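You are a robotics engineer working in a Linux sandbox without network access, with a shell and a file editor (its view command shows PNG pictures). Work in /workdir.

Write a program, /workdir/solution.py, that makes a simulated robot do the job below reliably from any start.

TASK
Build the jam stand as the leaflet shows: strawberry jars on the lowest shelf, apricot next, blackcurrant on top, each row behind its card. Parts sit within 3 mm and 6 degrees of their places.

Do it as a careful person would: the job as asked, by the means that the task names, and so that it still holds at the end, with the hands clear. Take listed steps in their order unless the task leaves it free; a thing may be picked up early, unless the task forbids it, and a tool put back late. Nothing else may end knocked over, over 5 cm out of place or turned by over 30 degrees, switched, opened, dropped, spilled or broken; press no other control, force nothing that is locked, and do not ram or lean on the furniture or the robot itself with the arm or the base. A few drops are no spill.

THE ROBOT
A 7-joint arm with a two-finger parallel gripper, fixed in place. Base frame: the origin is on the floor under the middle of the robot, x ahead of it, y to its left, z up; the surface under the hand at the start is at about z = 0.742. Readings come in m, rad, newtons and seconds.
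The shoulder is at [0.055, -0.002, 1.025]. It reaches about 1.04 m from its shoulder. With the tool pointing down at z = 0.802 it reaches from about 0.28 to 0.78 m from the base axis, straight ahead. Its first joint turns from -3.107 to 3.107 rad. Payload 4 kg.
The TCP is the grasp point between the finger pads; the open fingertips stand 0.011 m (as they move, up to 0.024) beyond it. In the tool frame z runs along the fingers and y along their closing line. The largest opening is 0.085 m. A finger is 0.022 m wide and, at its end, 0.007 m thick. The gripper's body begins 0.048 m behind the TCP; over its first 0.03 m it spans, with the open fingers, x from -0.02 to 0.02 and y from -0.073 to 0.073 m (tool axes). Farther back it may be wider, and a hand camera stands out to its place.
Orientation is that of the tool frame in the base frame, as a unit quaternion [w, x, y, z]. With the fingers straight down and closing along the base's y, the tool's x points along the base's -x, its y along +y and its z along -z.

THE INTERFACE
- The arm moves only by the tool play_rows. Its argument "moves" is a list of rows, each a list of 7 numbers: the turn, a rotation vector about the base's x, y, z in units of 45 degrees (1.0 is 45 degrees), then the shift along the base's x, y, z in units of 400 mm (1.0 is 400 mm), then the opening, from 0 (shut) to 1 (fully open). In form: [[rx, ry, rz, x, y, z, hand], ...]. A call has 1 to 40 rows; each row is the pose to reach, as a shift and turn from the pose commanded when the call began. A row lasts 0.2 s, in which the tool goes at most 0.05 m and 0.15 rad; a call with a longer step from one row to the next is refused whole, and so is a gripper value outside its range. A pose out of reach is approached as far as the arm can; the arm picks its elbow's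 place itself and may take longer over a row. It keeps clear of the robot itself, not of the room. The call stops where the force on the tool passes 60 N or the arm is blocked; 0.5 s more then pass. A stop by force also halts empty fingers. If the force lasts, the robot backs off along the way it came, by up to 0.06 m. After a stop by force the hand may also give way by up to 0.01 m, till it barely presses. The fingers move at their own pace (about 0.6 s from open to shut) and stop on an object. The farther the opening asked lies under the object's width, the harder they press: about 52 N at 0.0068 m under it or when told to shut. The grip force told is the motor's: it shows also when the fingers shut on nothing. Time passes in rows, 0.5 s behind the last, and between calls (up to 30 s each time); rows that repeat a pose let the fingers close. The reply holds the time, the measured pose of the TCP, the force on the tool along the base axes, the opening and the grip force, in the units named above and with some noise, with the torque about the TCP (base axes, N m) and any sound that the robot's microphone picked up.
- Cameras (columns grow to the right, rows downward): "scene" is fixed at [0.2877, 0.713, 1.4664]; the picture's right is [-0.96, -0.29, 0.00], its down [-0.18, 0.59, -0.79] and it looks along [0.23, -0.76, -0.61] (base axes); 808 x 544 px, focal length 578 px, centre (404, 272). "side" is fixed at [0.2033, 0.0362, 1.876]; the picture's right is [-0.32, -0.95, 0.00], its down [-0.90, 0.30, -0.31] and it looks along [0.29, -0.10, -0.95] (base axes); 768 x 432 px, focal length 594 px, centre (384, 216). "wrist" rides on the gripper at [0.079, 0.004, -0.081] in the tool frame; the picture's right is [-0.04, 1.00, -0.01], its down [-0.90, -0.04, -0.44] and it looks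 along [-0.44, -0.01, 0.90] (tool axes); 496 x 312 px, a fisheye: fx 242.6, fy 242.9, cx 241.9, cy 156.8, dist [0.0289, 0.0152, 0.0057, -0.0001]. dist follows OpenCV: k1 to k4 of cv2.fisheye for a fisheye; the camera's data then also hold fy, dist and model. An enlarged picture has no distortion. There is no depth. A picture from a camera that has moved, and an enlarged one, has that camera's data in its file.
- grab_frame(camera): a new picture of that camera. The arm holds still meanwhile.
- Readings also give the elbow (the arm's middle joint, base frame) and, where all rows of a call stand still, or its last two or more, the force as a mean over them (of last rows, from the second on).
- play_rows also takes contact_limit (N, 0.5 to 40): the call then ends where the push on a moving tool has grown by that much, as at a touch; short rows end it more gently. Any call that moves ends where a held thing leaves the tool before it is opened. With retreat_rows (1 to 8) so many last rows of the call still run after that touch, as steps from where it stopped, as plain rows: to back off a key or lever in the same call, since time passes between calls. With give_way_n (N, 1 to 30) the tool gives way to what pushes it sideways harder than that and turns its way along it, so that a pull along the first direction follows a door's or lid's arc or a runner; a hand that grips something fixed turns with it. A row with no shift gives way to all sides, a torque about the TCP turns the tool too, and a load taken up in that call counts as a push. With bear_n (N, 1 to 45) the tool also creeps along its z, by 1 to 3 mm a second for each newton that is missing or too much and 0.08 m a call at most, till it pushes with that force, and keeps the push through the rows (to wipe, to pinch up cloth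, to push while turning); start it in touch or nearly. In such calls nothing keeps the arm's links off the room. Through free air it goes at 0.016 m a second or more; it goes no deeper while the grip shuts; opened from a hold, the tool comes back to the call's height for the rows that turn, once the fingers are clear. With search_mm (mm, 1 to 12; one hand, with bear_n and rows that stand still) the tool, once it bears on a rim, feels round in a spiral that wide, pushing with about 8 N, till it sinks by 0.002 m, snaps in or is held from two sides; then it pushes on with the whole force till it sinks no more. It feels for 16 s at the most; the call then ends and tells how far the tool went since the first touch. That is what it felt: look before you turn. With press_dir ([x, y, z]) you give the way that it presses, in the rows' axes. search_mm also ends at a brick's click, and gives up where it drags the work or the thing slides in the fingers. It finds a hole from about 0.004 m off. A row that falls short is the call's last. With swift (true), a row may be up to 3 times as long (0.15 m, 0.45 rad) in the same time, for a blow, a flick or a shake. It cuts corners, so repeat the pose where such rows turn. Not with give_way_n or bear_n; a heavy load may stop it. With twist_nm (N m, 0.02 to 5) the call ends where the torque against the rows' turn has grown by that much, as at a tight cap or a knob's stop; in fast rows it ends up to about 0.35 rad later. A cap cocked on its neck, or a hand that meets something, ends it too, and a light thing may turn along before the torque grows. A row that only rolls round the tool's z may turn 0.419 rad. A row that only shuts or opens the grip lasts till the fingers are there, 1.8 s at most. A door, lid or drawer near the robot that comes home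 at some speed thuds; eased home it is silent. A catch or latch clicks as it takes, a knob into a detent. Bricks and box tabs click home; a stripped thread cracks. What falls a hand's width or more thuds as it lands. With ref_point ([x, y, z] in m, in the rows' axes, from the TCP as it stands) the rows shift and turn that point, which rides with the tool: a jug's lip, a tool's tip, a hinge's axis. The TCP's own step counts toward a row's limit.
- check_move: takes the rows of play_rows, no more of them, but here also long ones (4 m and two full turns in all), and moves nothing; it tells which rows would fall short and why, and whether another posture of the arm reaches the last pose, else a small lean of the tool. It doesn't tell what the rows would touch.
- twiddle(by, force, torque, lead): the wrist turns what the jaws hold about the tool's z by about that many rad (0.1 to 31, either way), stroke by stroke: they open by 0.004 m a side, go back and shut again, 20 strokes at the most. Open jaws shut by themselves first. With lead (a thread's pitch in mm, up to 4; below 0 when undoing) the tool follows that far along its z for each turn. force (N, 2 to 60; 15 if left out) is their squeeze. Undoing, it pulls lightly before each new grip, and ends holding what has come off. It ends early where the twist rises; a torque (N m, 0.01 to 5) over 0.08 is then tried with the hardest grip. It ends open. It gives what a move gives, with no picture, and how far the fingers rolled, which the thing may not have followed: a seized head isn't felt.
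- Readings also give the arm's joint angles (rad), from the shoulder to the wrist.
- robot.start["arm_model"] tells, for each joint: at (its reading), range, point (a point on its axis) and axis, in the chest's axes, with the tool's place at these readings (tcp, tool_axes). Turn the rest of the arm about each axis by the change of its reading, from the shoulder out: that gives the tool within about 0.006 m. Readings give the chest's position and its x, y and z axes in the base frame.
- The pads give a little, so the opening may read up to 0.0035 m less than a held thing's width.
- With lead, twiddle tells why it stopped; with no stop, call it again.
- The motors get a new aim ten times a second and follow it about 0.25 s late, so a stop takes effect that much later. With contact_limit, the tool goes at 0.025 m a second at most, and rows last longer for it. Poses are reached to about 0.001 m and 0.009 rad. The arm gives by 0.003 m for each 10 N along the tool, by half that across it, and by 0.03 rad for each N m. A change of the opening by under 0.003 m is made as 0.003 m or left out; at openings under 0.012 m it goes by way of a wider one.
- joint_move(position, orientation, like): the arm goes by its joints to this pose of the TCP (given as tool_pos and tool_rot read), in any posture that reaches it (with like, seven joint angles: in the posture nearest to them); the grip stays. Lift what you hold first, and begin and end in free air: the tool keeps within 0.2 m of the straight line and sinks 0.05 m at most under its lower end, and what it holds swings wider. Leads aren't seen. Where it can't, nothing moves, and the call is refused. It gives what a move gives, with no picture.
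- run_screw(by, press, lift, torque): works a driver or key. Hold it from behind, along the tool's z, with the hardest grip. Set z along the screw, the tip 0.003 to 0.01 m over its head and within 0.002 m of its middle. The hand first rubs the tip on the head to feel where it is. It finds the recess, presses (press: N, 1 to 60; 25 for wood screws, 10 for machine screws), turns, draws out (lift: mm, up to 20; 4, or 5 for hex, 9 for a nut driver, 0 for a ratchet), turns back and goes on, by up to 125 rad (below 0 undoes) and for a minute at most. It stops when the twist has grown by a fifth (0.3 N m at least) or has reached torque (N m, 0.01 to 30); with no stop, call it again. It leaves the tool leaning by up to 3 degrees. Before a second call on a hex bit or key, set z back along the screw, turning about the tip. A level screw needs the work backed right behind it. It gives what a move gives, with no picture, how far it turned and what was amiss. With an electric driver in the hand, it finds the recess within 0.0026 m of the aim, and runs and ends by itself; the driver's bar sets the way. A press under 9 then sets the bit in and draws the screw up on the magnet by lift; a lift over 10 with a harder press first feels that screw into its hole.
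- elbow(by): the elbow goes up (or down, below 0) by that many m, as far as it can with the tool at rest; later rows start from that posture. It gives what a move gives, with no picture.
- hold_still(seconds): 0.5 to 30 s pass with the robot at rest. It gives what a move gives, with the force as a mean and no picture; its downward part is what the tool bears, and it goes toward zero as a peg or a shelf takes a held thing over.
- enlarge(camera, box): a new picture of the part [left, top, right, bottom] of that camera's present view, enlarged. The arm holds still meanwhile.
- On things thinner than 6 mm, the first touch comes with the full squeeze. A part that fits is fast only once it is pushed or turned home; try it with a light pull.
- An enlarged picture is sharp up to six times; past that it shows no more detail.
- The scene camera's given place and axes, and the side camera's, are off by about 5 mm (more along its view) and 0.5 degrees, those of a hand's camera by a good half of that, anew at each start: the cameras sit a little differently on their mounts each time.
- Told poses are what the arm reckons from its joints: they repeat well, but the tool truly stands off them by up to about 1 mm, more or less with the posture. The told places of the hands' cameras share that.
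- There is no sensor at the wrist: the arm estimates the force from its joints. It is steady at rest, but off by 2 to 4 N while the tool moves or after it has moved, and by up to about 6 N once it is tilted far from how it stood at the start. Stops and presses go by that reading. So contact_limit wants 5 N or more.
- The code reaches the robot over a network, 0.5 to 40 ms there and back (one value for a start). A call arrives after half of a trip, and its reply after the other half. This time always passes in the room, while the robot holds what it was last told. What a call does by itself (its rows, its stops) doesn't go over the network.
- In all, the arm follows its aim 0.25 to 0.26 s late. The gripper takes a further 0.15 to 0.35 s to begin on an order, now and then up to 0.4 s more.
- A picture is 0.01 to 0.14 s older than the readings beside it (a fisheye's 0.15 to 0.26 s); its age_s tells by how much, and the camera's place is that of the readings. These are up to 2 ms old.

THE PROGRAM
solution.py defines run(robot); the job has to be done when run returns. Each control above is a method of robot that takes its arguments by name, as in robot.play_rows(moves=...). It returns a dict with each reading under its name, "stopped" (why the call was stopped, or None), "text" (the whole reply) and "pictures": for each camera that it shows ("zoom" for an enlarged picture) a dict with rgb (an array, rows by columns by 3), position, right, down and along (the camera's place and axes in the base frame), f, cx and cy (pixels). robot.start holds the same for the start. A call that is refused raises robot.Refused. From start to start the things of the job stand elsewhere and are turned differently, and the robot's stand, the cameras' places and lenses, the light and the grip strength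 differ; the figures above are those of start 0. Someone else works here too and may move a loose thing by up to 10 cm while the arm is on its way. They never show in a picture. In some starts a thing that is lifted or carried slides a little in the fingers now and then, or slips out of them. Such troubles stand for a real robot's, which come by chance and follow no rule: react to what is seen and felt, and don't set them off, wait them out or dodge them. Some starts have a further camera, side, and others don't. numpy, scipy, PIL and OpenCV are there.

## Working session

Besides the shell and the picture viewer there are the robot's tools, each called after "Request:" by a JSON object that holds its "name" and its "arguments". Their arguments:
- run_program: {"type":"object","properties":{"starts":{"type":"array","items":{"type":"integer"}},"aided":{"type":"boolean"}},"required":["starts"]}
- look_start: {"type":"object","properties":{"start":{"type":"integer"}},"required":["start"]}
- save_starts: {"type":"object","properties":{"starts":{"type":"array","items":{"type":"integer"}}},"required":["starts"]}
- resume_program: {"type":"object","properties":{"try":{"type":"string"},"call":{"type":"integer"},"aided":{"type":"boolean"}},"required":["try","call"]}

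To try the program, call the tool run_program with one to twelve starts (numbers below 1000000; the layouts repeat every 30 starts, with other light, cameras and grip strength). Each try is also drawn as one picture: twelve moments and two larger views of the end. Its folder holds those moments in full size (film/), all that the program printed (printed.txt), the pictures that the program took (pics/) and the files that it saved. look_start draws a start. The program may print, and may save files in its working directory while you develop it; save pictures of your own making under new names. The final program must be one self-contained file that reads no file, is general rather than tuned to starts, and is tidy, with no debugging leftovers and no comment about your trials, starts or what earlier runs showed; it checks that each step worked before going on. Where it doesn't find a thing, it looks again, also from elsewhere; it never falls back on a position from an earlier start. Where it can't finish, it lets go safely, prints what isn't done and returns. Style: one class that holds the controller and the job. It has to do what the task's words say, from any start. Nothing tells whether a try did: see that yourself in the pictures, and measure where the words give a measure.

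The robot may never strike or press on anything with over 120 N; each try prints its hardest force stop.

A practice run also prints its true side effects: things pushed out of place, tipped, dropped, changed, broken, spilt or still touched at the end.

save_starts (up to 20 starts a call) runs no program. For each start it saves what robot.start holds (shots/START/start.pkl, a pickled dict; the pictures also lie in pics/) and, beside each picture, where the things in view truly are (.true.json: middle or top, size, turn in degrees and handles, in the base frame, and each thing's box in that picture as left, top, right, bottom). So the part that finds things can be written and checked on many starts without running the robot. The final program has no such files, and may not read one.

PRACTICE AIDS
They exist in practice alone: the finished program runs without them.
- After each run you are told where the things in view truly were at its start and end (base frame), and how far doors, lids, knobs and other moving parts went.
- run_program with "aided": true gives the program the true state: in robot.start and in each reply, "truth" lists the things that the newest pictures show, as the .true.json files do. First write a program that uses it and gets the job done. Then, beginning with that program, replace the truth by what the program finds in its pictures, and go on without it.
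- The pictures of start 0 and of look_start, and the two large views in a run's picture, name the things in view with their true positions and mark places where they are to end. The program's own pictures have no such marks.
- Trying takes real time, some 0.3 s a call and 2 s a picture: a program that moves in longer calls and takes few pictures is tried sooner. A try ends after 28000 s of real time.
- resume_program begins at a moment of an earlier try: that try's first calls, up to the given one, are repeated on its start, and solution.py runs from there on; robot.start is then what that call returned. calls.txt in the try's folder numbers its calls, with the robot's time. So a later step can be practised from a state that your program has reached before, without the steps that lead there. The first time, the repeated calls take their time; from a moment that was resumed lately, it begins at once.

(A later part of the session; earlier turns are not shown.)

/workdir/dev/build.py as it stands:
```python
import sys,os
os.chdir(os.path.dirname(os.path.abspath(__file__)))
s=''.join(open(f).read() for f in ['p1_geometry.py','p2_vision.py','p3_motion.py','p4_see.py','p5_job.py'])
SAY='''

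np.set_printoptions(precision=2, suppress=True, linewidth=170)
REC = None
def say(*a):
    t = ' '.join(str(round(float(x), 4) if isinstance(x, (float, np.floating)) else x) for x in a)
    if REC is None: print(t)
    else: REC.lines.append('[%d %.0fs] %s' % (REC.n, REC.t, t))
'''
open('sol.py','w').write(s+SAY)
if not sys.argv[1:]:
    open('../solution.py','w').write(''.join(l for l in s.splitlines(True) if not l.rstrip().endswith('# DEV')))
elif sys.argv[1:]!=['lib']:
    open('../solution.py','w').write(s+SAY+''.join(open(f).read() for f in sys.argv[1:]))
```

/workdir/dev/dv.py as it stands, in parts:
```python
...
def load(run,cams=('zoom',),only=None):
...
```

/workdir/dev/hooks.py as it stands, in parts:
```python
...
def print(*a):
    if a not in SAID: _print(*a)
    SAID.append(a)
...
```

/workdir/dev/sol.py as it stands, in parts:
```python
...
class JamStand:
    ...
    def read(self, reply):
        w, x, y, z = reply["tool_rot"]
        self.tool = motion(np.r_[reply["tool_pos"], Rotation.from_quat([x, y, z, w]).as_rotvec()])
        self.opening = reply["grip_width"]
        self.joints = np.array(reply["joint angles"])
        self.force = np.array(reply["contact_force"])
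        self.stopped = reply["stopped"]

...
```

View /workdir/runs/023_start101/film.png

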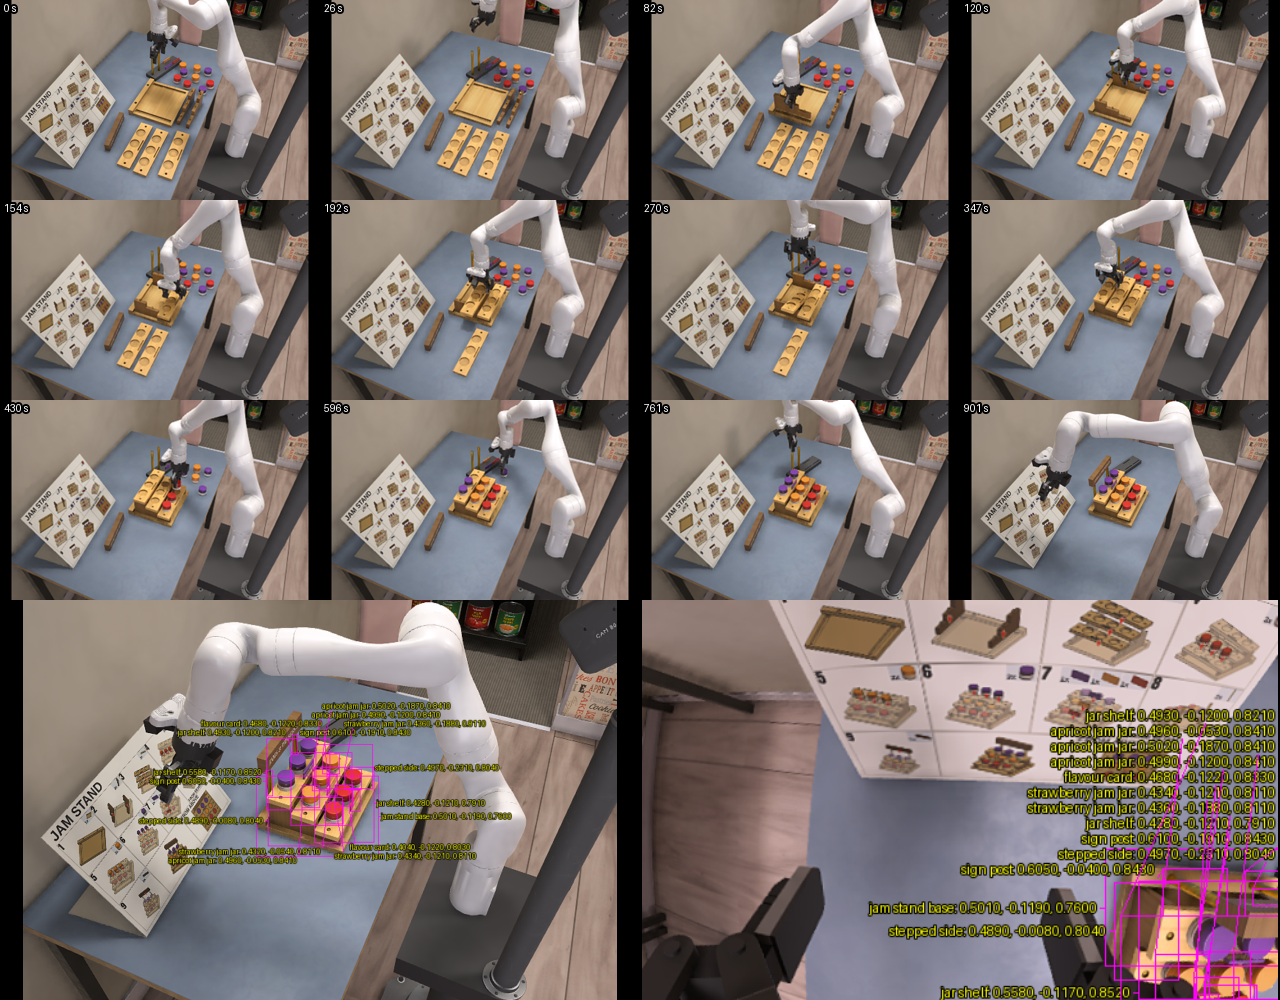

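```bash
cd /workdir/runs/023_start101 && ls . ; ls pics | tail -3; python3 -c "
from PIL import Image;print(Image.open('film.png').size)"; cat pics/$(ls pics | grep json | tail -1) | head -c 400; tail -2 calls.txt | cut -c1-200
```

```text
calls.txt
film
film.png
pics
printed.txt
solution.py
597_zoom.png
600_zoom.json
600_zoom.png
(1280, 1000)
{"position": [0.6772, 0.2244, 1.1851], "right": [0.1587, -0.9827, -0.0948], "down": [-0.9866, -0.1616, 0.0244], "along": [-0.0393, 0.0897, -0.9952], "f": 322.3, "cx": 243.9, "cy": 252.6, "age_s": 0.201}552 900.5 s hold_still
553 900.5 s enlarge
```

Request:
{"name": "run_program", "arguments": {"starts": [102,103,104,105,106,107,108,109,110,111]}}

```text
start 102: the program ran to its end; ended at 773 s after 473 calls; force stops 0; side effects: none; picture: runs/024_start102/film.png
truly, at the start (base frame, m): jam stand base middle [0.366, 0.396, 0.748], turned 47.0 degrees; stepped side middle [0.211, 0.25, 0.784], turned -134.0 degrees; sign post middle [0.542, 0.316, 0.828], turned -13.0 degrees; stepped side middle [0.253, 0.306, 0.784], turned -132.0 degrees; sign post middle [0.589, 0.289, 0.828], turned -56.0 degrees; jar shelf middle [0.055, 0.457, 0.739], turned 142.0 degrees; flavour card middle [0.629, 0.238, 0.758], turned 149.0 degrees; strawberry jam jar middle [0.483, 0.26, 0.753], turned -109.0 degrees; strawberry jam jar middle [0.538, 0.083, 0.753], turned 76.0 degrees; strawberry jam jar middle [0.493, 0.144, 0.753], turned -86.0 degrees; jar shelf middle [0.081, 0.543, 0.739], turned -42.0 degrees; flavour card middle [0.683, 0.261, 0.758], turned -30.0 degrees; apricot jam jar middle [0.539, 0.198, 0.753], turned -28.0 degrees; apricot jam jar middle [0.484, 0.032, 0.753], turned -52.0 degrees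; apricot jam jar middle [0.589, 0.141, 0.753], turned -37.0 degrees; jar shelf middle [0.101, 0.633, 0.739], turned -40.0 degrees
truly, at the end (base frame, m): jam stand base middle [0.366, 0.397, 0.748], turned 47.0 degrees; stepped side middle [0.447, 0.472, 0.792], turned 47.0 degrees; sign post middle [0.238, 0.413, 0.831], turned 21.0 degrees; stepped side middle [0.298, 0.309, 0.792], turned 47.0 degrees; sign post middle [0.34, 0.523, 0.831], turned -23.0 degrees; jar shelf middle [0.419, 0.346, 0.779], turned 47.0 degrees; flavour card middle [0.437, 0.33, 0.791], turned -133.0 degrees; strawberry jam jar middle [0.46, 0.399, 0.799], turned -60.0 degrees; strawberry jam jar middle [0.414, 0.351, 0.799], turned 110.0 degrees; strawberry jam jar middle [0.37, 0.302, 0.799], turned -48.0 degrees; jar shelf middle [0.373, 0.39, 0.809], turned 47.0 degrees; flavour card middle [0.391, 0.374, 0.821], turned -133.0 degrees; apricot jam jar middle [0.414, 0.444, 0.829], turned -4.0 degrees; apricot jam jar middle [0.324, 0.346, 0.829], turned -2.0 degrees; apricot jam jar middle [0.369, 0.394, 0.829], turned -2.0 degrees; jar shelf middle [0.326, 0.434, 0.839], turned 47.0 degrees
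The jam stand is built.

start 103: the program ran to its end; ended at 763 s after 474 calls; force stops 0; side effects: none; picture: runs/024_start103/film.png
truly, at the start (base frame, m): jam stand base middle [0.535, -0.073, 0.751], turned 82.0 degrees; stepped side middle [0.3, -0.026, 0.782], turned 160.0 degrees; sign post middle [0.648, -0.236, 0.821], turned 132.0 degrees; stepped side middle [0.368, -0.024, 0.782], turned 137.0 degrees; sign post middle [0.655, -0.282, 0.821], turned 13.0 degrees; jar shelf middle [0.374, 0.286, 0.743], turned -96.0 degrees; flavour card middle [0.654, -0.398, 0.76], turned 100.0 degrees; strawberry jam jar middle [0.366, -0.21, 0.755], turned -119.0 degrees; strawberry jam jar middle [0.349, -0.38, 0.755], turned -75.0 degrees; strawberry jam jar middle [0.446, -0.314, 0.755], turned -94.0 degrees; jar shelf middle [0.456, 0.283, 0.743], turned -99.0 degrees; flavour card middle [0.69, -0.361, 0.76], turned 100.0 degrees; apricot jam jar middle [0.272, -0.306, 0.755], turned -88.0 degrees; apricot jam jar middle [0.456, -0.251, 0.755], turned -117.0 degrees; apricot jam jar middle [0.42, -0.39, 0.755], turned -87.0 degrees; jar shelf middle [0.569, 0.223, 0.743], turned -91.0 degrees
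truly, at the end (base frame, m): jam stand base middle [0.535, -0.073, 0.751], turned 82.0 degrees; stepped side middle [0.557, 0.021, 0.79], turned 82.0 degrees; sign post middle [0.454, 0.006, 0.823], turned 143.0 degrees; stepped side middle [0.529, -0.17, 0.79], turned 81.0 degrees; sign post middle [0.435, -0.124, 0.823], turned 84.0 degrees; jar shelf middle [0.487, -0.065, 0.831], turned 82.0 degrees; flavour card middle [0.62, -0.086, 0.789], turned 81.0 degrees; strawberry jam jar middle [0.603, -0.025, 0.795], turned -93.0 degrees; strawberry jam jar middle [0.594, -0.082, 0.795], turned -27.0 degrees; strawberry jam jar middle [0.585, -0.14, 0.795], turned -61.0 degrees; jar shelf middle [0.543, -0.074, 0.805], turned 82.0 degrees; flavour card middle [0.564, -0.077, 0.815], turned 81.0 degrees; apricot jam jar middle [0.546, -0.016, 0.821], turned -23.0 degrees; apricot jam jar middle [0.529, -0.131, 0.821], turned -68.0 degrees; apricot jam jar middle [0.538, -0.074, 0.821], turned -50.0 degrees; jar shelf middle [0.599, -0.083, 0.778], turned 81.0 degrees
The jam stand is built.

start 104: the program ran to its end; ended at 780 s after 487 calls; force stops 0; side effects: none; picture: runs/024_start104/film.png
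truly, at the start (base frame, m): jam stand base middle [0.403, 0.504, 0.755], turned 69.0 degrees; stepped side middle [0.279, 0.248, 0.786], turned -119.0 degrees; sign post middle [0.661, 0.515, 0.825], turned 72.0 degrees; stepped side middle [0.265, 0.359, 0.786], turned -117.0 degrees; sign post middle [0.674, 0.47, 0.825], turned -130.0 degrees; jar shelf middle [0.044, 0.418, 0.746], turned -34.0 degrees; flavour card middle [0.685, 0.354, 0.763], turned 106.0 degrees; strawberry jam jar middle [0.477, 0.294, 0.759], turned 67.0 degrees; strawberry jam jar middle [0.429, 0.193, 0.759], turned 10.0 degrees; strawberry jam jar middle [0.598, 0.277, 0.759], turned 68.0 degrees; jar shelf middle [0.098, 0.523, 0.746], turned -13.0 degrees; flavour card middle [0.668, 0.412, 0.763], turned 106.0 degrees; apricot jam jar middle [0.538, 0.199, 0.759], turned -13.0 degrees; apricot jam jar middle [0.598, 0.086, 0.759], turned -34.0 degrees; apricot jam jar middle [0.673, 0.136, 0.759], turned -47.0 degrees; jar shelf middle [0.115, 0.613, 0.746], turned -21.0 degrees
truly, at the end (base frame, m): jam stand base middle [0.403, 0.504, 0.755], turned 69.0 degrees; stepped side middle [0.446, 0.592, 0.794], turned 69.0 degrees; sign post middle [0.341, 0.599, 0.828], turned 171.0 degrees; stepped side middle [0.375, 0.41, 0.794], turned 69.0 degrees; sign post middle [0.293, 0.476, 0.828], turned -16.0 degrees; jar shelf middle [0.411, 0.501, 0.809], turned 69.0 degrees; flavour card middle [0.483, 0.473, 0.793], turned 69.0 degrees; strawberry jam jar middle [0.459, 0.483, 0.799], turned 78.0 degrees; strawberry jam jar middle [0.48, 0.538, 0.799], turned 37.0 degrees; strawberry jam jar middle [0.436, 0.428, 0.799], turned 93.0 degrees; jar shelf middle [0.463, 0.481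, 0.782], turned 68.0 degrees; flavour card middle [0.431, 0.494, 0.819], turned -111.0 degrees; apricot jam jar middle [0.427, 0.558, 0.826], turned 24.0 degrees; apricot jam jar middle [0.406, 0.504, 0.826], turned 5.0 degrees; apricot jam jar middle [0.384, 0.449, 0.826], turned -12.0 degrees; jar shelf middle [0.358, 0.522, 0.835], turned 69.0 degrees
The jam stand is built.

start 105: the program ran to its end; ended at 764 s after 478 calls; force stops 0; side effects: none; picture: runs/024_start105/film.png
truly, at the start (base frame, m): jam stand base middle [0.476, 0.285, 0.759], turned -51.0 degrees; stepped side middle [0.28, 0.143, 0.794], turned -145.0 degrees; sign post middle [0.634, 0.19, 0.836], turned 84.0 degrees; stepped side middle [0.336, 0.15, 0.794], turned -153.0 degrees; sign post middle [0.659, 0.144, 0.836], turned 44.0 degrees; jar shelf middle [0.156, 0.4, 0.75], turned -54.0 degrees; flavour card middle [0.698, 0.022, 0.769], turned 118.0 degrees; strawberry jam jar middle [0.476, 0.049, 0.763], turned -96.0 degrees; strawberry jam jar middle [0.652, -0.043, 0.763], turned -68.0 degrees; strawberry jam jar middle [0.567, -0.066, 0.763], turned -54.0 degrees; jar shelf middle [0.226, 0.488, 0.75], turned -46.0 degrees; flavour card middle [0.666, 0.081, 0.769], turned 118.0 degrees; apricot jam jar middle [0.448, -0.03, 0.763], turned -33.0 degrees; apricot jam jar middle [0.564, 0.14, 0.763], turned 145.0 degrees; apricot jam jar middle [0.523, 0.002, 0.763], turned -26.0 degrees; jar shelf middle [0.318, 0.538, 0.75], turned -38.0 degrees
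truly, at the end (base frame, m): jam stand base middle [0.476, 0.285, 0.759], turned -51.0 degrees; stepped side middle [0.402, 0.363, 0.802], turned -51.0 degrees; sign post middle [0.601, 0.293, 0.839], turned 95.0 degrees; stepped side middle [0.537, 0.197, 0.802], turned -51.0 degrees; sign post middle [0.509, 0.406, 0.839], turned 130.0 degrees; jar shelf middle [0.518, 0.319, 0.848], turned -51.0 degrees; flavour card middle [0.402, 0.227, 0.801], turned 128.0 degrees; strawberry jam jar middle [0.465, 0.195, 0.808], turned -54.0 degrees; strawberry jam jar middle [0.425, 0.245, 0.808], turned -32.0 degrees; strawberry jam jar middle [0.385, 0.295, 0.808], turned -6.0 degrees; jar shelf middle [0.469, 0.28, 0.818], turned -51.0 degrees; flavour card middle [0.451, 0.266, 0.83], turned 129.0 degrees; apricot jam jar middle [0.473, 0.284, 0.837], turned 7.0 degrees; apricot jam jar middle [0.514, 0.234, 0.837], turned -130.0 degrees; apricot jam jar middle [0.432, 0.334, 0.837], turned -1.0 degrees; jar shelf middle [0.421, 0.241, 0.789], turned -51.0 degrees
The jam stand is built.

start 106: the program ran to its end; ended at 1366 s after 781 calls; force stops 0; side effects: none; picture: runs/024_start106/film.png
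truly, at the start (base frame, m): jam stand base middle [0.402, 0.462, 0.765], turned -62.0 degrees; stepped side middle [0.265, 0.231, 0.798], turned -143.0 degrees; sign post middle [0.628, 0.385, 0.838], turned -179.0 degrees; stepped side middle [0.296, 0.332, 0.798], turned -145.0 degrees; sign post middle [0.655, 0.344, 0.838], turned 47.0 degrees; jar shelf middle [0.048, 0.483, 0.756], turned -54.0 degrees; flavour card middle [0.668, 0.285, 0.774], turned 124.0 degrees; strawberry jam jar middle [0.438, 0.245, 0.769], turned -53.0 degrees; strawberry jam jar middle [0.446, 0.075, 0.769], turned 9.0 degrees; strawberry jam jar middle [0.374, 0.133, 0.769], turned -81.0 degrees; jar shelf middle [0.119, 0.535, 0.756], turned -55.0 degrees; flavour card middle [0.703, 0.233, 0.774], turned -56.0 degrees; apricot jam jar middle [0.484, 0.284, 0.769], turned -65.0 degrees; apricot jam jar middle [0.552, 0.058, 0.769], turned -171.0 degrees; apricot jam jar middle [0.436, 0.165, 0.769], turned -7.0 degrees; jar shelf middle [0.155, 0.637, 0.756], turned -41.0 degrees
truly, at the end (base frame, m): jam stand base middle [0.402, 0.462, 0.765], turned -62.0 degrees; stepped side middle [0.443, 0.369, 0.806], turned -62.0 degrees; sign post middle [0.455, 0.567, 0.841], turned -125.0 degrees; stepped side middle [0.349, 0.548, 0.806], turned -62.0 degrees; sign post middle [0.52, 0.446, 0.841], turned 57.0 degrees; jar shelf middle [0.448, 0.486, 0.848], turned -62.0 degrees; flavour card middle [0.324, 0.421, 0.804], turned 117.0 degrees; strawberry jam jar middle [0.32, 0.487, 0.811], turned -36.0 degrees; strawberry jam jar middle [0.348, 0.434, 0.811], turned 49.0 degrees; strawberry jam jar middle [0.375, 0.379, 0.811], turned -52.0 degrees; jar shelf middle [0.343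, 0.431, 0.793], turned -63.0 degrees; flavour card middle [0.376, 0.448, 0.832], turned -63.0 degrees; apricot jam jar middle [0.429, 0.406, 0.839], turned -24.0 degrees; apricot jam jar middle [0.372, 0.514, 0.839], turned -117.0 degrees; apricot jam jar middle [0.401, 0.46, 0.839], turned 19.0 degrees; jar shelf middle [0.396, 0.458, 0.821], turned -63.0 degrees
Looking again: the shelf is not in the hand as it should be.
Looking again: the sign is no longer where it was.
Looking again: the hand can't get at the sign.
Looking again: the hand can't get at the sign.
Looking again: the hand can't get at the sign.
Looking again: the hand can't get at the sign.
Looking again: the hand can't get at the sign.
Looking again: the hand can't get at the sign.
Looking again: the hand can't get at the sign.
Looking again: the hand can't get at the sign.
Looking again: the hand can't get at the sign.
Looking again: the hand can't get at the sign.
Looking again: the hand can't get at the sign.
Looking again: the hand can't get at the sign.
Not done: sign

start 107: the program ran to its end; ended at 789 s after 500 calls; force stops 0; side effects: none; picture: runs/024_start107/film.png
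truly, at the start (base frame, m): jam stand base middle [0.547, -0.008, 0.755], turned -85.0 degrees; stepped side middle [0.343, -0.09, 0.79], turned -158.0 degrees; sign post middle [0.72, -0.177, 0.834], turned -153.0 degrees; stepped side middle [0.405, -0.052, 0.79], turned -176.0 degrees; sign post middle [0.729, -0.229, 0.834], turned 119.0 degrees; jar shelf middle [0.294, 0.242, 0.745], turned -76.0 degrees; flavour card middle [0.729, -0.361, 0.764], turned 100.0 degrees; strawberry jam jar middle [0.603, -0.238, 0.759], turned -155.0 degrees; strawberry jam jar middle [0.508, -0.201, 0.759], turned 170.0 degrees; strawberry jam jar middle [0.4, -0.24, 0.759], turned -83.0 degrees; jar shelf middle [0.383, 0.264, 0.745], turned -81.0 degrees; flavour card middle [0.717, -0.293, 0.764], turned 100.0 degrees; apricot jam jar middle [0.486, -0.302, 0.759], turned -64.0 degrees; apricot jam jar middle [0.397, -0.308, 0.759], turned -25.0 degrees; apricot jam jar middle [0.621, -0.364, 0.759], turned -97.0 degrees; jar shelf middle [0.494, 0.286, 0.745], turned -84.0 degrees
truly, at the end (base frame, m): jam stand base middle [0.549, -0.007, 0.755], turned -86.0 degrees; stepped side middle [0.549, -0.118, 0.799], turned -86.0 degrees; sign post middle [0.647, 0.075, 0.837], turned -83.0 degrees; stepped side middle [0.533, 0.101, 0.799], turned -86.0 degrees; sign post middle [0.659, -0.074, 0.837], turned -96.0 degrees; jar shelf middle [0.605, -0.003, 0.845], turned -86.0 degrees; flavour card middle [0.453, -0.016, 0.797], turned 94.0 degrees; strawberry jam jar middle [0.483, -0.013, 0.805], turned -132.0 degrees; strawberry jam jar middle [0.488, -0.079, 0.805], turned -52.0 degrees; strawberry jam jar middle [0.478, 0.053, 0.805], turned -40.0 degrees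; jar shelf middle [0.54, -0.008, 0.816], turned -86.0 degrees; flavour card middle [0.516, -0.011, 0.827], turned 94.0 degrees; apricot jam jar middle [0.546, -0.008, 0.835], turned -30.0 degrees; apricot jam jar middle [0.551, -0.073, 0.835], turned 15.0 degrees; apricot jam jar middle [0.541, 0.059, 0.835], turned -54.0 degrees; jar shelf middle [0.477, -0.014, 0.786], turned -86.0 degrees
The jam stand is built.

start 108: the program ran to its end; ended at 1341 s after 743 calls; force stops 0; side effects: none; picture: runs/024_start108/film.png
truly, at the start (base frame, m): jam stand base middle [0.535, -0.011, 0.763], turned -89.0 degrees; stepped side middle [0.296, -0.033, 0.796], turned -169.0 degrees; sign post middle [0.669, -0.209, 0.835], turned -62.0 degrees; stepped side middle [0.366, -0.007, 0.796], turned -158.0 degrees; sign post middle [0.691, -0.252, 0.835], turned -80.0 degrees; jar shelf middle [0.289, 0.214, 0.755], turned -85.0 degrees; flavour card middle [0.749, -0.32, 0.772], turned 117.0 degrees; strawberry jam jar middle [0.404, -0.233, 0.767], turned -97.0 degrees; strawberry jam jar middle [0.338, -0.295, 0.767], turned 33.0 degrees; strawberry jam jar middle [0.573, -0.351, 0.767], turned -61.0 degrees; jar shelf middle [0.377, 0.254, 0.755], turned 102.0 degrees; flavour card middle [0.725, -0.367, 0.772], turned 117.0 degrees; apricot jam jar middle [0.522, -0.471, 0.767], turned -68.0 degrees; apricot jam jar middle [0.579, -0.266, 0.767], turned -69.0 degrees; apricot jam jar middle [0.467, -0.317, 0.767], turned -83.0 degrees; jar shelf middle [0.457, 0.271, 0.755], turned -81.0 degrees
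truly, at the end (base frame, m): jam stand base middle [0.532, -0.01, 0.763], turned -88.0 degrees; stepped side middle [0.528, -0.111, 0.803], turned -88.0 degrees; sign post middle [0.631, -0.074, 0.838], turned -22.0 degrees; stepped side middle [0.519, 0.089, 0.803], turned -88.0 degrees; sign post middle [0.625, 0.062, 0.838], turned -39.0 degrees; jar shelf middle [0.581, -0.009, 0.846], turned -88.0 degrees; flavour card middle [0.444, -0.015, 0.802], turned 93.0 degrees; strawberry jam jar middle [0.472, -0.013, 0.809], turned -63.0 degrees; strawberry jam jar middle [0.468, 0.047, 0.809], turned 81.0 degrees; strawberry jam jar middle [0.475, -0.073, 0.809], turned -31.0 degrees; jar shelf middle [0.524, -0.011, 0.819], turned -88.0 degrees; flavour card middle [0.502, -0.012, 0.83], turned 92.0 degrees; apricot jam jar middle [0.527, 0.05, 0.836], turned -19.0 degrees; apricot jam jar middle [0.533, -0.071, 0.836], turned -39.0 degrees; apricot jam jar middle [0.53, -0.01, 0.836], turned -54.0 degrees; jar shelf middle [0.466, -0.014, 0.792], turned -88.0 degrees
Looking again: the card is no longer where it was.
Looking again: the post did not go into its place.
Looking again: the post does not sit right.
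The jam stand is built.

start 109: the program ran to its end; ended at 763 s after 476 calls; force stops 0; side effects: none; picture: runs/024_start109/film.png
truly, at the start (base frame, m): jam stand base middle [0.453, 0.485, 0.754], turned -140.0 degrees; stepped side middle [0.292, 0.334, 0.786], turned -145.0 degrees; sign post middle [0.666, 0.358, 0.825], turned 27.0 degrees; stepped side middle [0.334, 0.362, 0.786], turned -147.0 degrees; sign post middle [0.694, 0.319, 0.825], turned -171.0 degrees; jar shelf middle [0.137, 0.504, 0.746], turned 158.0 degrees; flavour card middle [0.76, 0.262, 0.763], turned -55.0 degrees; strawberry jam jar middle [0.556, 0.188, 0.758], turned 131.0 degrees; strawberry jam jar middle [0.616, 0.074, 0.758], turned -53.0 degrees; strawberry jam jar middle [0.608, 0.273, 0.758], turned -53.0 degrees; jar shelf middle [0.123, 0.639, 0.746], turned -37.0 degrees; flavour card middle [0.708, 0.262, 0.763], turned -55.0 degrees; apricot jam jar middle [0.513, 0.156, 0.758], turned -39.0 degrees; apricot jam jar middle [0.631, 0.398, 0.758], turned -56.0 degrees; apricot jam jar middle [0.612, 0.135, 0.758], turned -139.0 degrees; jar shelf middle [0.253, 0.658, 0.746], turned -41.0 degrees
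truly, at the end (base frame, m): jam stand base middle [0.453, 0.485, 0.754], turned -140.0 degrees; stepped side middle [0.524, 0.554, 0.794], turned -140.0 degrees; sign post middle [0.564, 0.456, 0.828], turned 18.0 degrees; stepped side middle [0.372, 0.428, 0.794], turned -140.0 degrees; sign post middle [0.461, 0.37, 0.828], turned 134.0 degrees; jar shelf middle [0.411, 0.536, 0.782], turned -140.0 degrees; flavour card middle [0.398, 0.553, 0.792], turned 40.0 degrees; strawberry jam jar middle [0.369, 0.494, 0.799], turned -173.0 degrees; strawberry jam jar middle [0.414, 0.532, 0.799], turned 4.0 degrees; strawberry jam jar middle [0.46, 0.57, 0.799], turned -16.0 degrees; jar shelf middle [0.448, 0.492, 0.809], turned -140.0 degrees; flavour card middle [0.434, 0.509, 0.819], turned 40.0 degrees; apricot jam jar middle [0.496, 0.525, 0.826], turned -2.0 degrees; apricot jam jar middle [0.406, 0.449, 0.826], turned -118.0 degrees; apricot jam jar middle [0.451, 0.488, 0.826], turned -101.0 degrees; jar shelf middle [0.484, 0.447, 0.836], turned -140.0 degrees
The jam stand is built.

start 110: the program ran to its end; ended at 762 s after 488 calls; force stops 0; side effects: none; picture: runs/024_start110/film.png
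truly, at the start (base frame, m): jam stand base middle [0.477, 0.382, 0.763], turned -142.0 degrees; stepped side middle [0.266, 0.195, 0.796], turned -141.0 degrees; sign post middle [0.638, 0.314, 0.837], turned -83.0 degrees; stepped side middle [0.295, 0.261, 0.796], turned -116.0 degrees; sign post middle [0.666, 0.272, 0.837], turned 129.0 degrees; jar shelf middle [0.079, 0.42, 0.754], turned -46.0 degrees; flavour card middle [0.68, 0.213, 0.772], turned 124.0 degrees; strawberry jam jar middle [0.474, 0.162, 0.767], turned -54.0 degrees; strawberry jam jar middle [0.519, -0.035, 0.767], turned -59.0 degrees; strawberry jam jar middle [0.518, 0.098, 0.767], turned -49.0 degrees; jar shelf middle [0.13, 0.504, 0.754], turned -39.0 degrees; flavour card middle [0.734, 0.211, 0.772], turned 124.0 degrees; apricot jam jar middle [0.375, 0.125, 0.767], turned -35.0 degrees; apricot jam jar middle [0.556, 0.169, 0.767], turned -85.0 degrees; apricot jam jar middle [0.647, 0.099, 0.767], turned -79.0 degrees; jar shelf middle [0.268, 0.613, 0.754], turned -37.0 degrees
truly, at the end (base frame, m): jam stand base middle [0.477, 0.382, 0.763], turned -142.0 degrees; stepped side middle [0.391, 0.325, 0.804], turned -142.0 degrees; sign post middle [0.592, 0.348, 0.84], turned -79.0 degrees; stepped side middle [0.553, 0.451, 0.804], turned -142.0 degrees; sign post middle [0.481, 0.262, 0.84], turned 133.0 degrees; jar shelf middle [0.435, 0.436, 0.792], turned -142.0 degrees; flavour card middle [0.421, 0.454, 0.803], turned -142.0 degrees; strawberry jam jar middle [0.389, 0.393, 0.81], turned 16.0 degrees; strawberry jam jar middle [0.486, 0.47, 0.81], turned -4.0 degrees; strawberry jam jar middle [0.438, 0.432, 0.81], turned -6.0 degrees; jar shelf middle [0.472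, 0.388, 0.82], turned -142.0 degrees; flavour card middle [0.457, 0.406, 0.831], turned -142.0 degrees; apricot jam jar middle [0.426, 0.346, 0.838], turned -8.0 degrees; apricot jam jar middle [0.523, 0.422, 0.838], turned -60.0 degrees; apricot jam jar middle [0.475, 0.384, 0.838], turned -41.0 degrees; jar shelf middle [0.508, 0.341, 0.848], turned -142.0 degrees
The jam stand is built.

start 111: the program ran to its end; ended at 836 s after 480 calls; force stops 0; side effects: none; picture: runs/024_start111/film.png
truly, at the start (base frame, m): jam stand base middle [0.434, 0.612, 0.758], turned 57.0 degrees; stepped side middle [0.257, 0.326, 0.79], turned -122.0 degrees; sign post middle [0.539, 0.433, 0.828], turned 163.0 degrees; stepped side middle [0.186, 0.41, 0.79], turned -107.0 degrees; sign post middle [0.579, 0.409, 0.828], turned 71.0 degrees; jar shelf middle [-0.063, 0.559, 0.75], turned 139.0 degrees; flavour card middle [0.615, 0.364, 0.767], turned 150.0 degrees; strawberry jam jar middle [0.339, 0.427, 0.762], turned -59.0 degrees; strawberry jam jar middle [0.617, 0.294, 0.762], turned -58.0 degrees; strawberry jam jar middle [0.359, 0.244, 0.762], turned 21.0 degrees; jar shelf middle [0.08, 0.586, 0.75], turned -20.0 degrees; flavour card middle [0.662, 0.385, 0.767], turned 150.0 degrees; apricot jam jar middle [0.577, 0.176, 0.762], turned -8.0 degrees; apricot jam jar middle [0.533, 0.223, 0.762], turned -49.0 degrees; apricot jam jar middle [0.412, 0.301, 0.762], turned 156.0 degrees; jar shelf middle [0.083, 0.69, 0.75], turned -33.0 degrees
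truly, at the end (base frame, m): jam stand base middle [0.435, 0.613, 0.758], turned 57.0 degrees; stepped side middle [0.388, 0.528, 0.797], turned 56.0 degrees; sign post middle [0.322, 0.608, 0.831], turned -168.0 degrees; stepped side middle [0.494, 0.689, 0.797], turned 56.0 degrees; sign post middle [0.394, 0.718, 0.831], turned 79.0 degrees; jar shelf middle [0.442, 0.608, 0.812], turned 57.0 degrees; flavour card middle [0.505, 0.565, 0.796], turned 57.0 degrees; strawberry jam jar middle [0.515, 0.627, 0.802], turned -48.0 degrees; strawberry jam jar middle [0.452, 0.531, 0.802], turned -29.0 degrees; strawberry jam jar middle [0.482, 0.579, 0.802], turned 35.0 degrees; jar shelf middle [0.488, 0.577, 0.786], turned 57.0 degrees; flavour card middle [0.46, 0.596, 0.822], turned -123.0 degrees; apricot jam jar middle [0.405, 0.562, 0.829], turned 34.0 degrees; apricot jam jar middle [0.468, 0.659, 0.829], turned 8.0 degrees; apricot jam jar middle [0.438, 0.611, 0.829], turned 169.0 degrees; jar shelf middle [0.395, 0.639, 0.838], turned 56.0 degrees
The jam stand is built.
```

View /workdir/runs/024_start106/film.png

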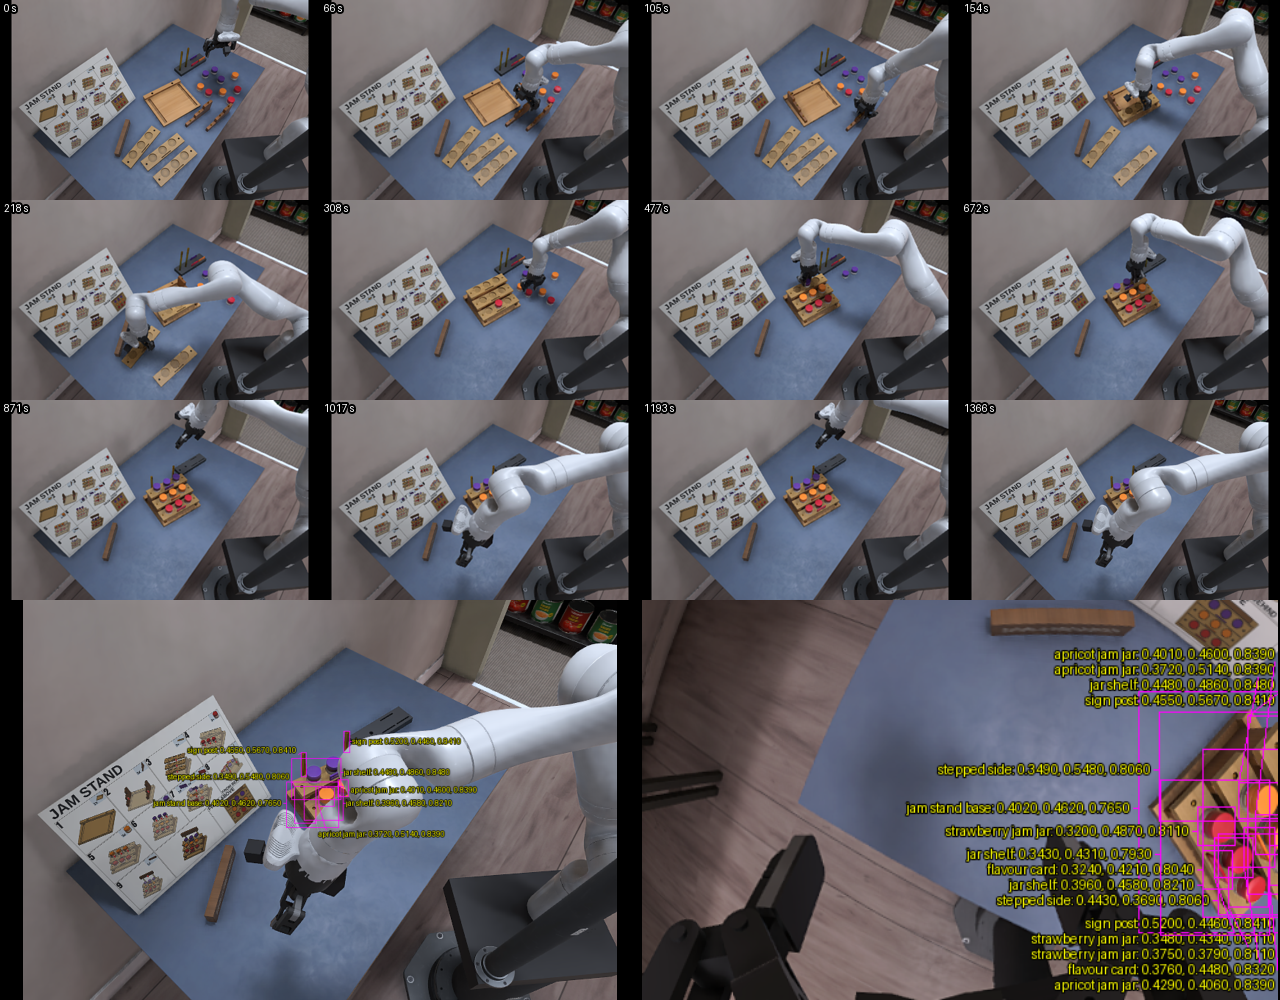

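View /workdir/runs/024_start108/film.png

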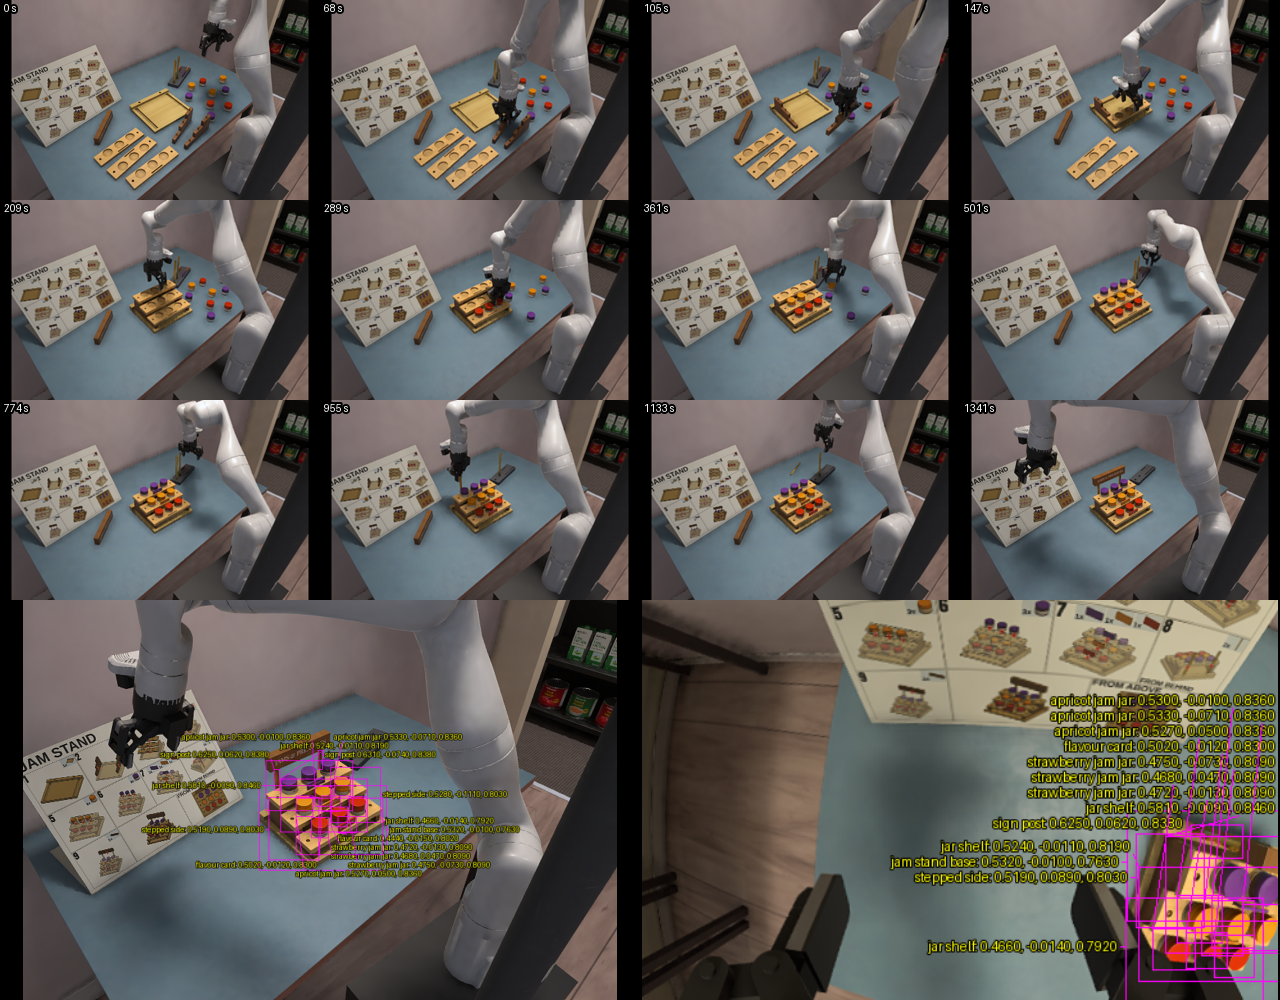

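```bash
cd /workdir/dev && python3 build.py hooks.py
```

```text
(no output)
```

Request:
{"name": "run_program", "arguments": {"starts": [106,108], "aided": true}}

```text
start 106: the program ran to its end; ended at 1276 s after 481 calls; force stops 0; side effects: js side0 on the floor; js side0 was dropped, not set down; picture: runs/025_start106/film.png
truly, at the start (base frame, m): jam stand base middle [0.402, 0.462, 0.765], turned -62.0 degrees; stepped side middle [0.265, 0.231, 0.798], turned -143.0 degrees; sign post middle [0.628, 0.385, 0.838], turned -179.0 degrees; stepped side middle [0.296, 0.332, 0.798], turned -145.0 degrees; sign post middle [0.655, 0.344, 0.838], turned 47.0 degrees; jar shelf middle [0.048, 0.483, 0.756], turned -54.0 degrees; flavour card middle [0.668, 0.285, 0.774], turned 124.0 degrees; strawberry jam jar middle [0.438, 0.245, 0.769], turned -53.0 degrees; strawberry jam jar middle [0.446, 0.075, 0.769], turned 9.0 degrees; strawberry jam jar middle [0.374, 0.133, 0.769], turned -81.0 degrees; jar shelf middle [0.119, 0.535, 0.756], turned -55.0 degrees; flavour card middle [0.703, 0.233, 0.774], turned -56.0 degrees; apricot jam jar middle [0.484, 0.284, 0.769], turned -65.0 degrees; apricot jam jar middle [0.552, 0.058, 0.769], turned -171.0 degrees; apricot jam jar middle [0.436, 0.165, 0.769], turned -7.0 degrees; jar shelf middle [0.155, 0.637, 0.756], turned -41.0 degrees
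truly, at the end (base frame, m): jam stand base middle [0.402, 0.462, 0.765], turned -62.0 degrees; stepped side middle [0.097, 0.233, 0.049], turned 63.0 degrees; sign post middle [0.628, 0.385, 0.838], turned -179.0 degrees; stepped side middle [0.348, 0.547, 0.806], turned -62.0 degrees; sign post middle [0.655, 0.344, 0.838], turned 47.0 degrees; jar shelf middle [0.048, 0.483, 0.756], turned -54.0 degrees; flavour card middle [0.668, 0.285, 0.774], turned 124.0 degrees; strawberry jam jar middle [0.438, 0.245, 0.769], turned -53.0 degrees; strawberry jam jar middle [0.446, 0.075, 0.769], turned 9.0 degrees; strawberry jam jar middle [0.374, 0.133, 0.769], turned -81.0 degrees; jar shelf middle [0.119, 0.535, 0.756], turned -55.0 degrees; flavour card middle [0.703, 0.233, 0.774], turned -56.0 degrees; apricot jam jar middle [0.484, 0.284, 0.769], turned -65.0 degrees; apricot jam jar middle [0.552, 0.058, 0.769], turned -171.0 degrees; apricot jam jar middle [0.436, 0.165, 0.769], turned -7.0 degrees; jar shelf middle [0.155, 0.637, 0.756], turned -41.0 degrees
Looking again: the side is not in the hand as it should be.
Looking again: a side was not found.
Not done: side, shelf, shelf, shelf, strawberry jar, strawberry jar, strawberry jar, apricot jar, apricot jar, apricot jar, blackcurrant jar, blackcurrant jar, blackcurrant jar, strawberry card, apricot card, blackcurrant card, post, post, sign
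real 2375 cpu 1181

start 108: the program ran to its end; ended at 762 s after 480 calls; force stops 0; side effects: none; picture: runs/025_start108/film.png
truly, at the start (base frame, m): jam stand base middle [0.535, -0.011, 0.763], turned -89.0 degrees; stepped side middle [0.296, -0.033, 0.796], turned -169.0 degrees; sign post middle [0.669, -0.209, 0.835], turned -62.0 degrees; stepped side middle [0.366, -0.007, 0.796], turned -158.0 degrees; sign post middle [0.691, -0.252, 0.835], turned -80.0 degrees; jar shelf middle [0.289, 0.214, 0.755], turned -85.0 degrees; flavour card middle [0.749, -0.32, 0.772], turned 117.0 degrees; strawberry jam jar middle [0.404, -0.233, 0.767], turned -97.0 degrees; strawberry jam jar middle [0.338, -0.295, 0.767], turned 33.0 degrees; strawberry jam jar middle [0.573, -0.351, 0.767], turned -61.0 degrees; jar shelf middle [0.377, 0.254, 0.755], turned 102.0 degrees; flavour card middle [0.725, -0.367, 0.772], turned 117.0 degrees; apricot jam jar middle [0.522, -0.471, 0.767], turned -68.0 degrees; apricot jam jar middle [0.579, -0.266, 0.767], turned -69.0 degrees; apricot jam jar middle [0.467, -0.317, 0.767], turned -83.0 degrees; jar shelf middle [0.457, 0.271, 0.755], turned -81.0 degrees
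truly, at the end (base frame, m): jam stand base middle [0.536, -0.011, 0.763], turned -89.0 degrees; stepped side middle [0.531, -0.111, 0.803], turned -89.0 degrees; sign post middle [0.63, 0.059, 0.838], turned 3.0 degrees; stepped side middle [0.526, 0.089, 0.803], turned -89.0 degrees; sign post middle [0.633, -0.077, 0.838], turned -75.0 degrees; jar shelf middle [0.587, -0.01, 0.846], turned -89.0 degrees; flavour card middle [0.449, -0.013, 0.802], turned 91.0 degrees; strawberry jam jar middle [0.476, -0.013, 0.809], turned -65.0 degrees; strawberry jam jar middle [0.475, 0.048, 0.809], turned 77.0 degrees; strawberry jam jar middle [0.478, -0.073, 0.809], turned -32.0 degrees; jar shelf middle [0.529, -0.011, 0.819], turned -89.0 degrees; flavour card middle [0.506, -0.011, 0.83], turned 91.0 degrees; apricot jam jar middle [0.534, -0.011, 0.836], turned -26.0 degrees; apricot jam jar middle [0.536, -0.071, 0.836], turned -34.0 degrees; apricot jam jar middle [0.533, 0.05, 0.836], turned -38.0 degrees; jar shelf middle [0.47, -0.013, 0.792], turned -89.0 degrees
The jam stand is built.
real 955 cpu 149
```

```bash
cd /workdir/dev && sed -n '/side None seat/,/TROUBLE/p' ../runs/025_start106/trace.txt | grep -v trim | tail -6 | cut -c1-150; python3 - <<'E'
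import pickle,numpy as np,glob,re
L=pickle.load(open('../runs/025_start106/log.pkl','rb'))
n=int(next(l for l in open('../runs/025_start106/trace.txt') if 'TROUBLE' in l).split()[0][1:])
for i in range(n-4,n+2):
    nm,kw,r=L[i]
    if 'tool_pos' in r: print(i,nm,len(kw.get('moves',[])),r['time'],r['tool_pos'],r['grip_width'],(r['stopped'] or '')[:80],[l for l in r['text'].split('\n') if 'sound' in l or 'heard' in l])
# all natural slips so far: kind, height above pick, horizontal distance
for d in sorted(glob.glob('../runs/0*')):
    try: T=open(d+'/trace.txt').read().split('\n')
    except: continue
    if int(d[8:11])<11: continue
    L=None;o=[]
    for k,l in enumerate(T):
        if 'not in the hand' in l:
            j=max(q for q in range(k) if 'closed' in T[q])
            if any('DROP' in x for x in T[j:k]) or j==k-1 and T[j].split()[0]==l.split()[0]: continue
            L=L or pickle.load(open(d+'/log.pkl','rb'));a=int(T[j].split()[0][1:]);b=int(l.split()[0][1:])
            while 'tool_pos' not in L[b][2]: b-=1
            dd=np.array(L[b][2]['tool_pos'])-L[a][2]['tool_pos']
            o.append('%s xy%d z%d t%.0f'%(l.split()[4],1000*np.hypot(*dd[:2]),1000*dd[2],L[b][2]['time']-L[a][2]['time']))
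    if o: print(d[8:].replace('start',''),*o,sep='; ',end=' | ')
E
```

```text
[47 93s] side None seat cost 0.62 [ 0.   18.62 47.03] pitch 1
[50 98s]   locate side 1 0.83 [0.19 0.37 1.85]
[58 108s]   closed 14.8 14.7 [-0.01 -0.38 -0.14 -1.79  0.89 -2.74]
[59 110s]   stop stopped in row 7: the held thing left the tool; the commande [ -0.3   -0.13 -23.04   3.58  -1.79  -3.64]
[61 111s]   gauge 0.18 0.18 [ 0. -0. -0.  0. -0. -0.]
[61 111s] TROUBLE the side is not in the hand as it should be
57 play_rows 1 107.2 [0.2759, 0.2156, 0.8084] 0.0148  []
58 hold_still 0 108.2 [0.2758, 0.2155, 0.8084] 0.0148  []
59 play_rows 8 109.8 [0.2758, 0.2156, 0.8755] 0.0072 stopped in row 7: the held thing left the tool; the commanded pose is now the me []
60 hold_still 0 110.8 [0.2759, 0.2156, 0.8755] 0.0072  ['heard: thud']
62 play_rows 1 112.2 [0.2758, 0.2156, 0.8755] 0.0304  []
011_0; jar xy87 z150 t3 | 012_4; side xy0 z29 t1 | 012_7; card xy15 z145 t3 | 013_7; post xy337 z70 t4 | 014_10; side xy0 z30 t1 | 014_12; shelf xy0 z30 t1 | 016_16; jar xy0 z29 t1; card xy0 z29 t1 | 016_28; post xy0 z78 t4 | 017_45; side xy277 z67 t8; side xy0 z41 t2 | 019_42; side xy103 z25 t10 | 020_41; shelf xy0 z29 t1; sign xy0 z30 t1 | 020_45; jar xy0 z30 t1 | 020_49; shelf xy44 z149 t4; shelf xy5 z141 t4 | 021_53; shelf xy9 z149 t4; card xy0 z29 t1 | 022_53; shelf xy7 z146 t5; shelf xy0 z127 t3 | 025_106; side xy0 z67 t3 | 
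```

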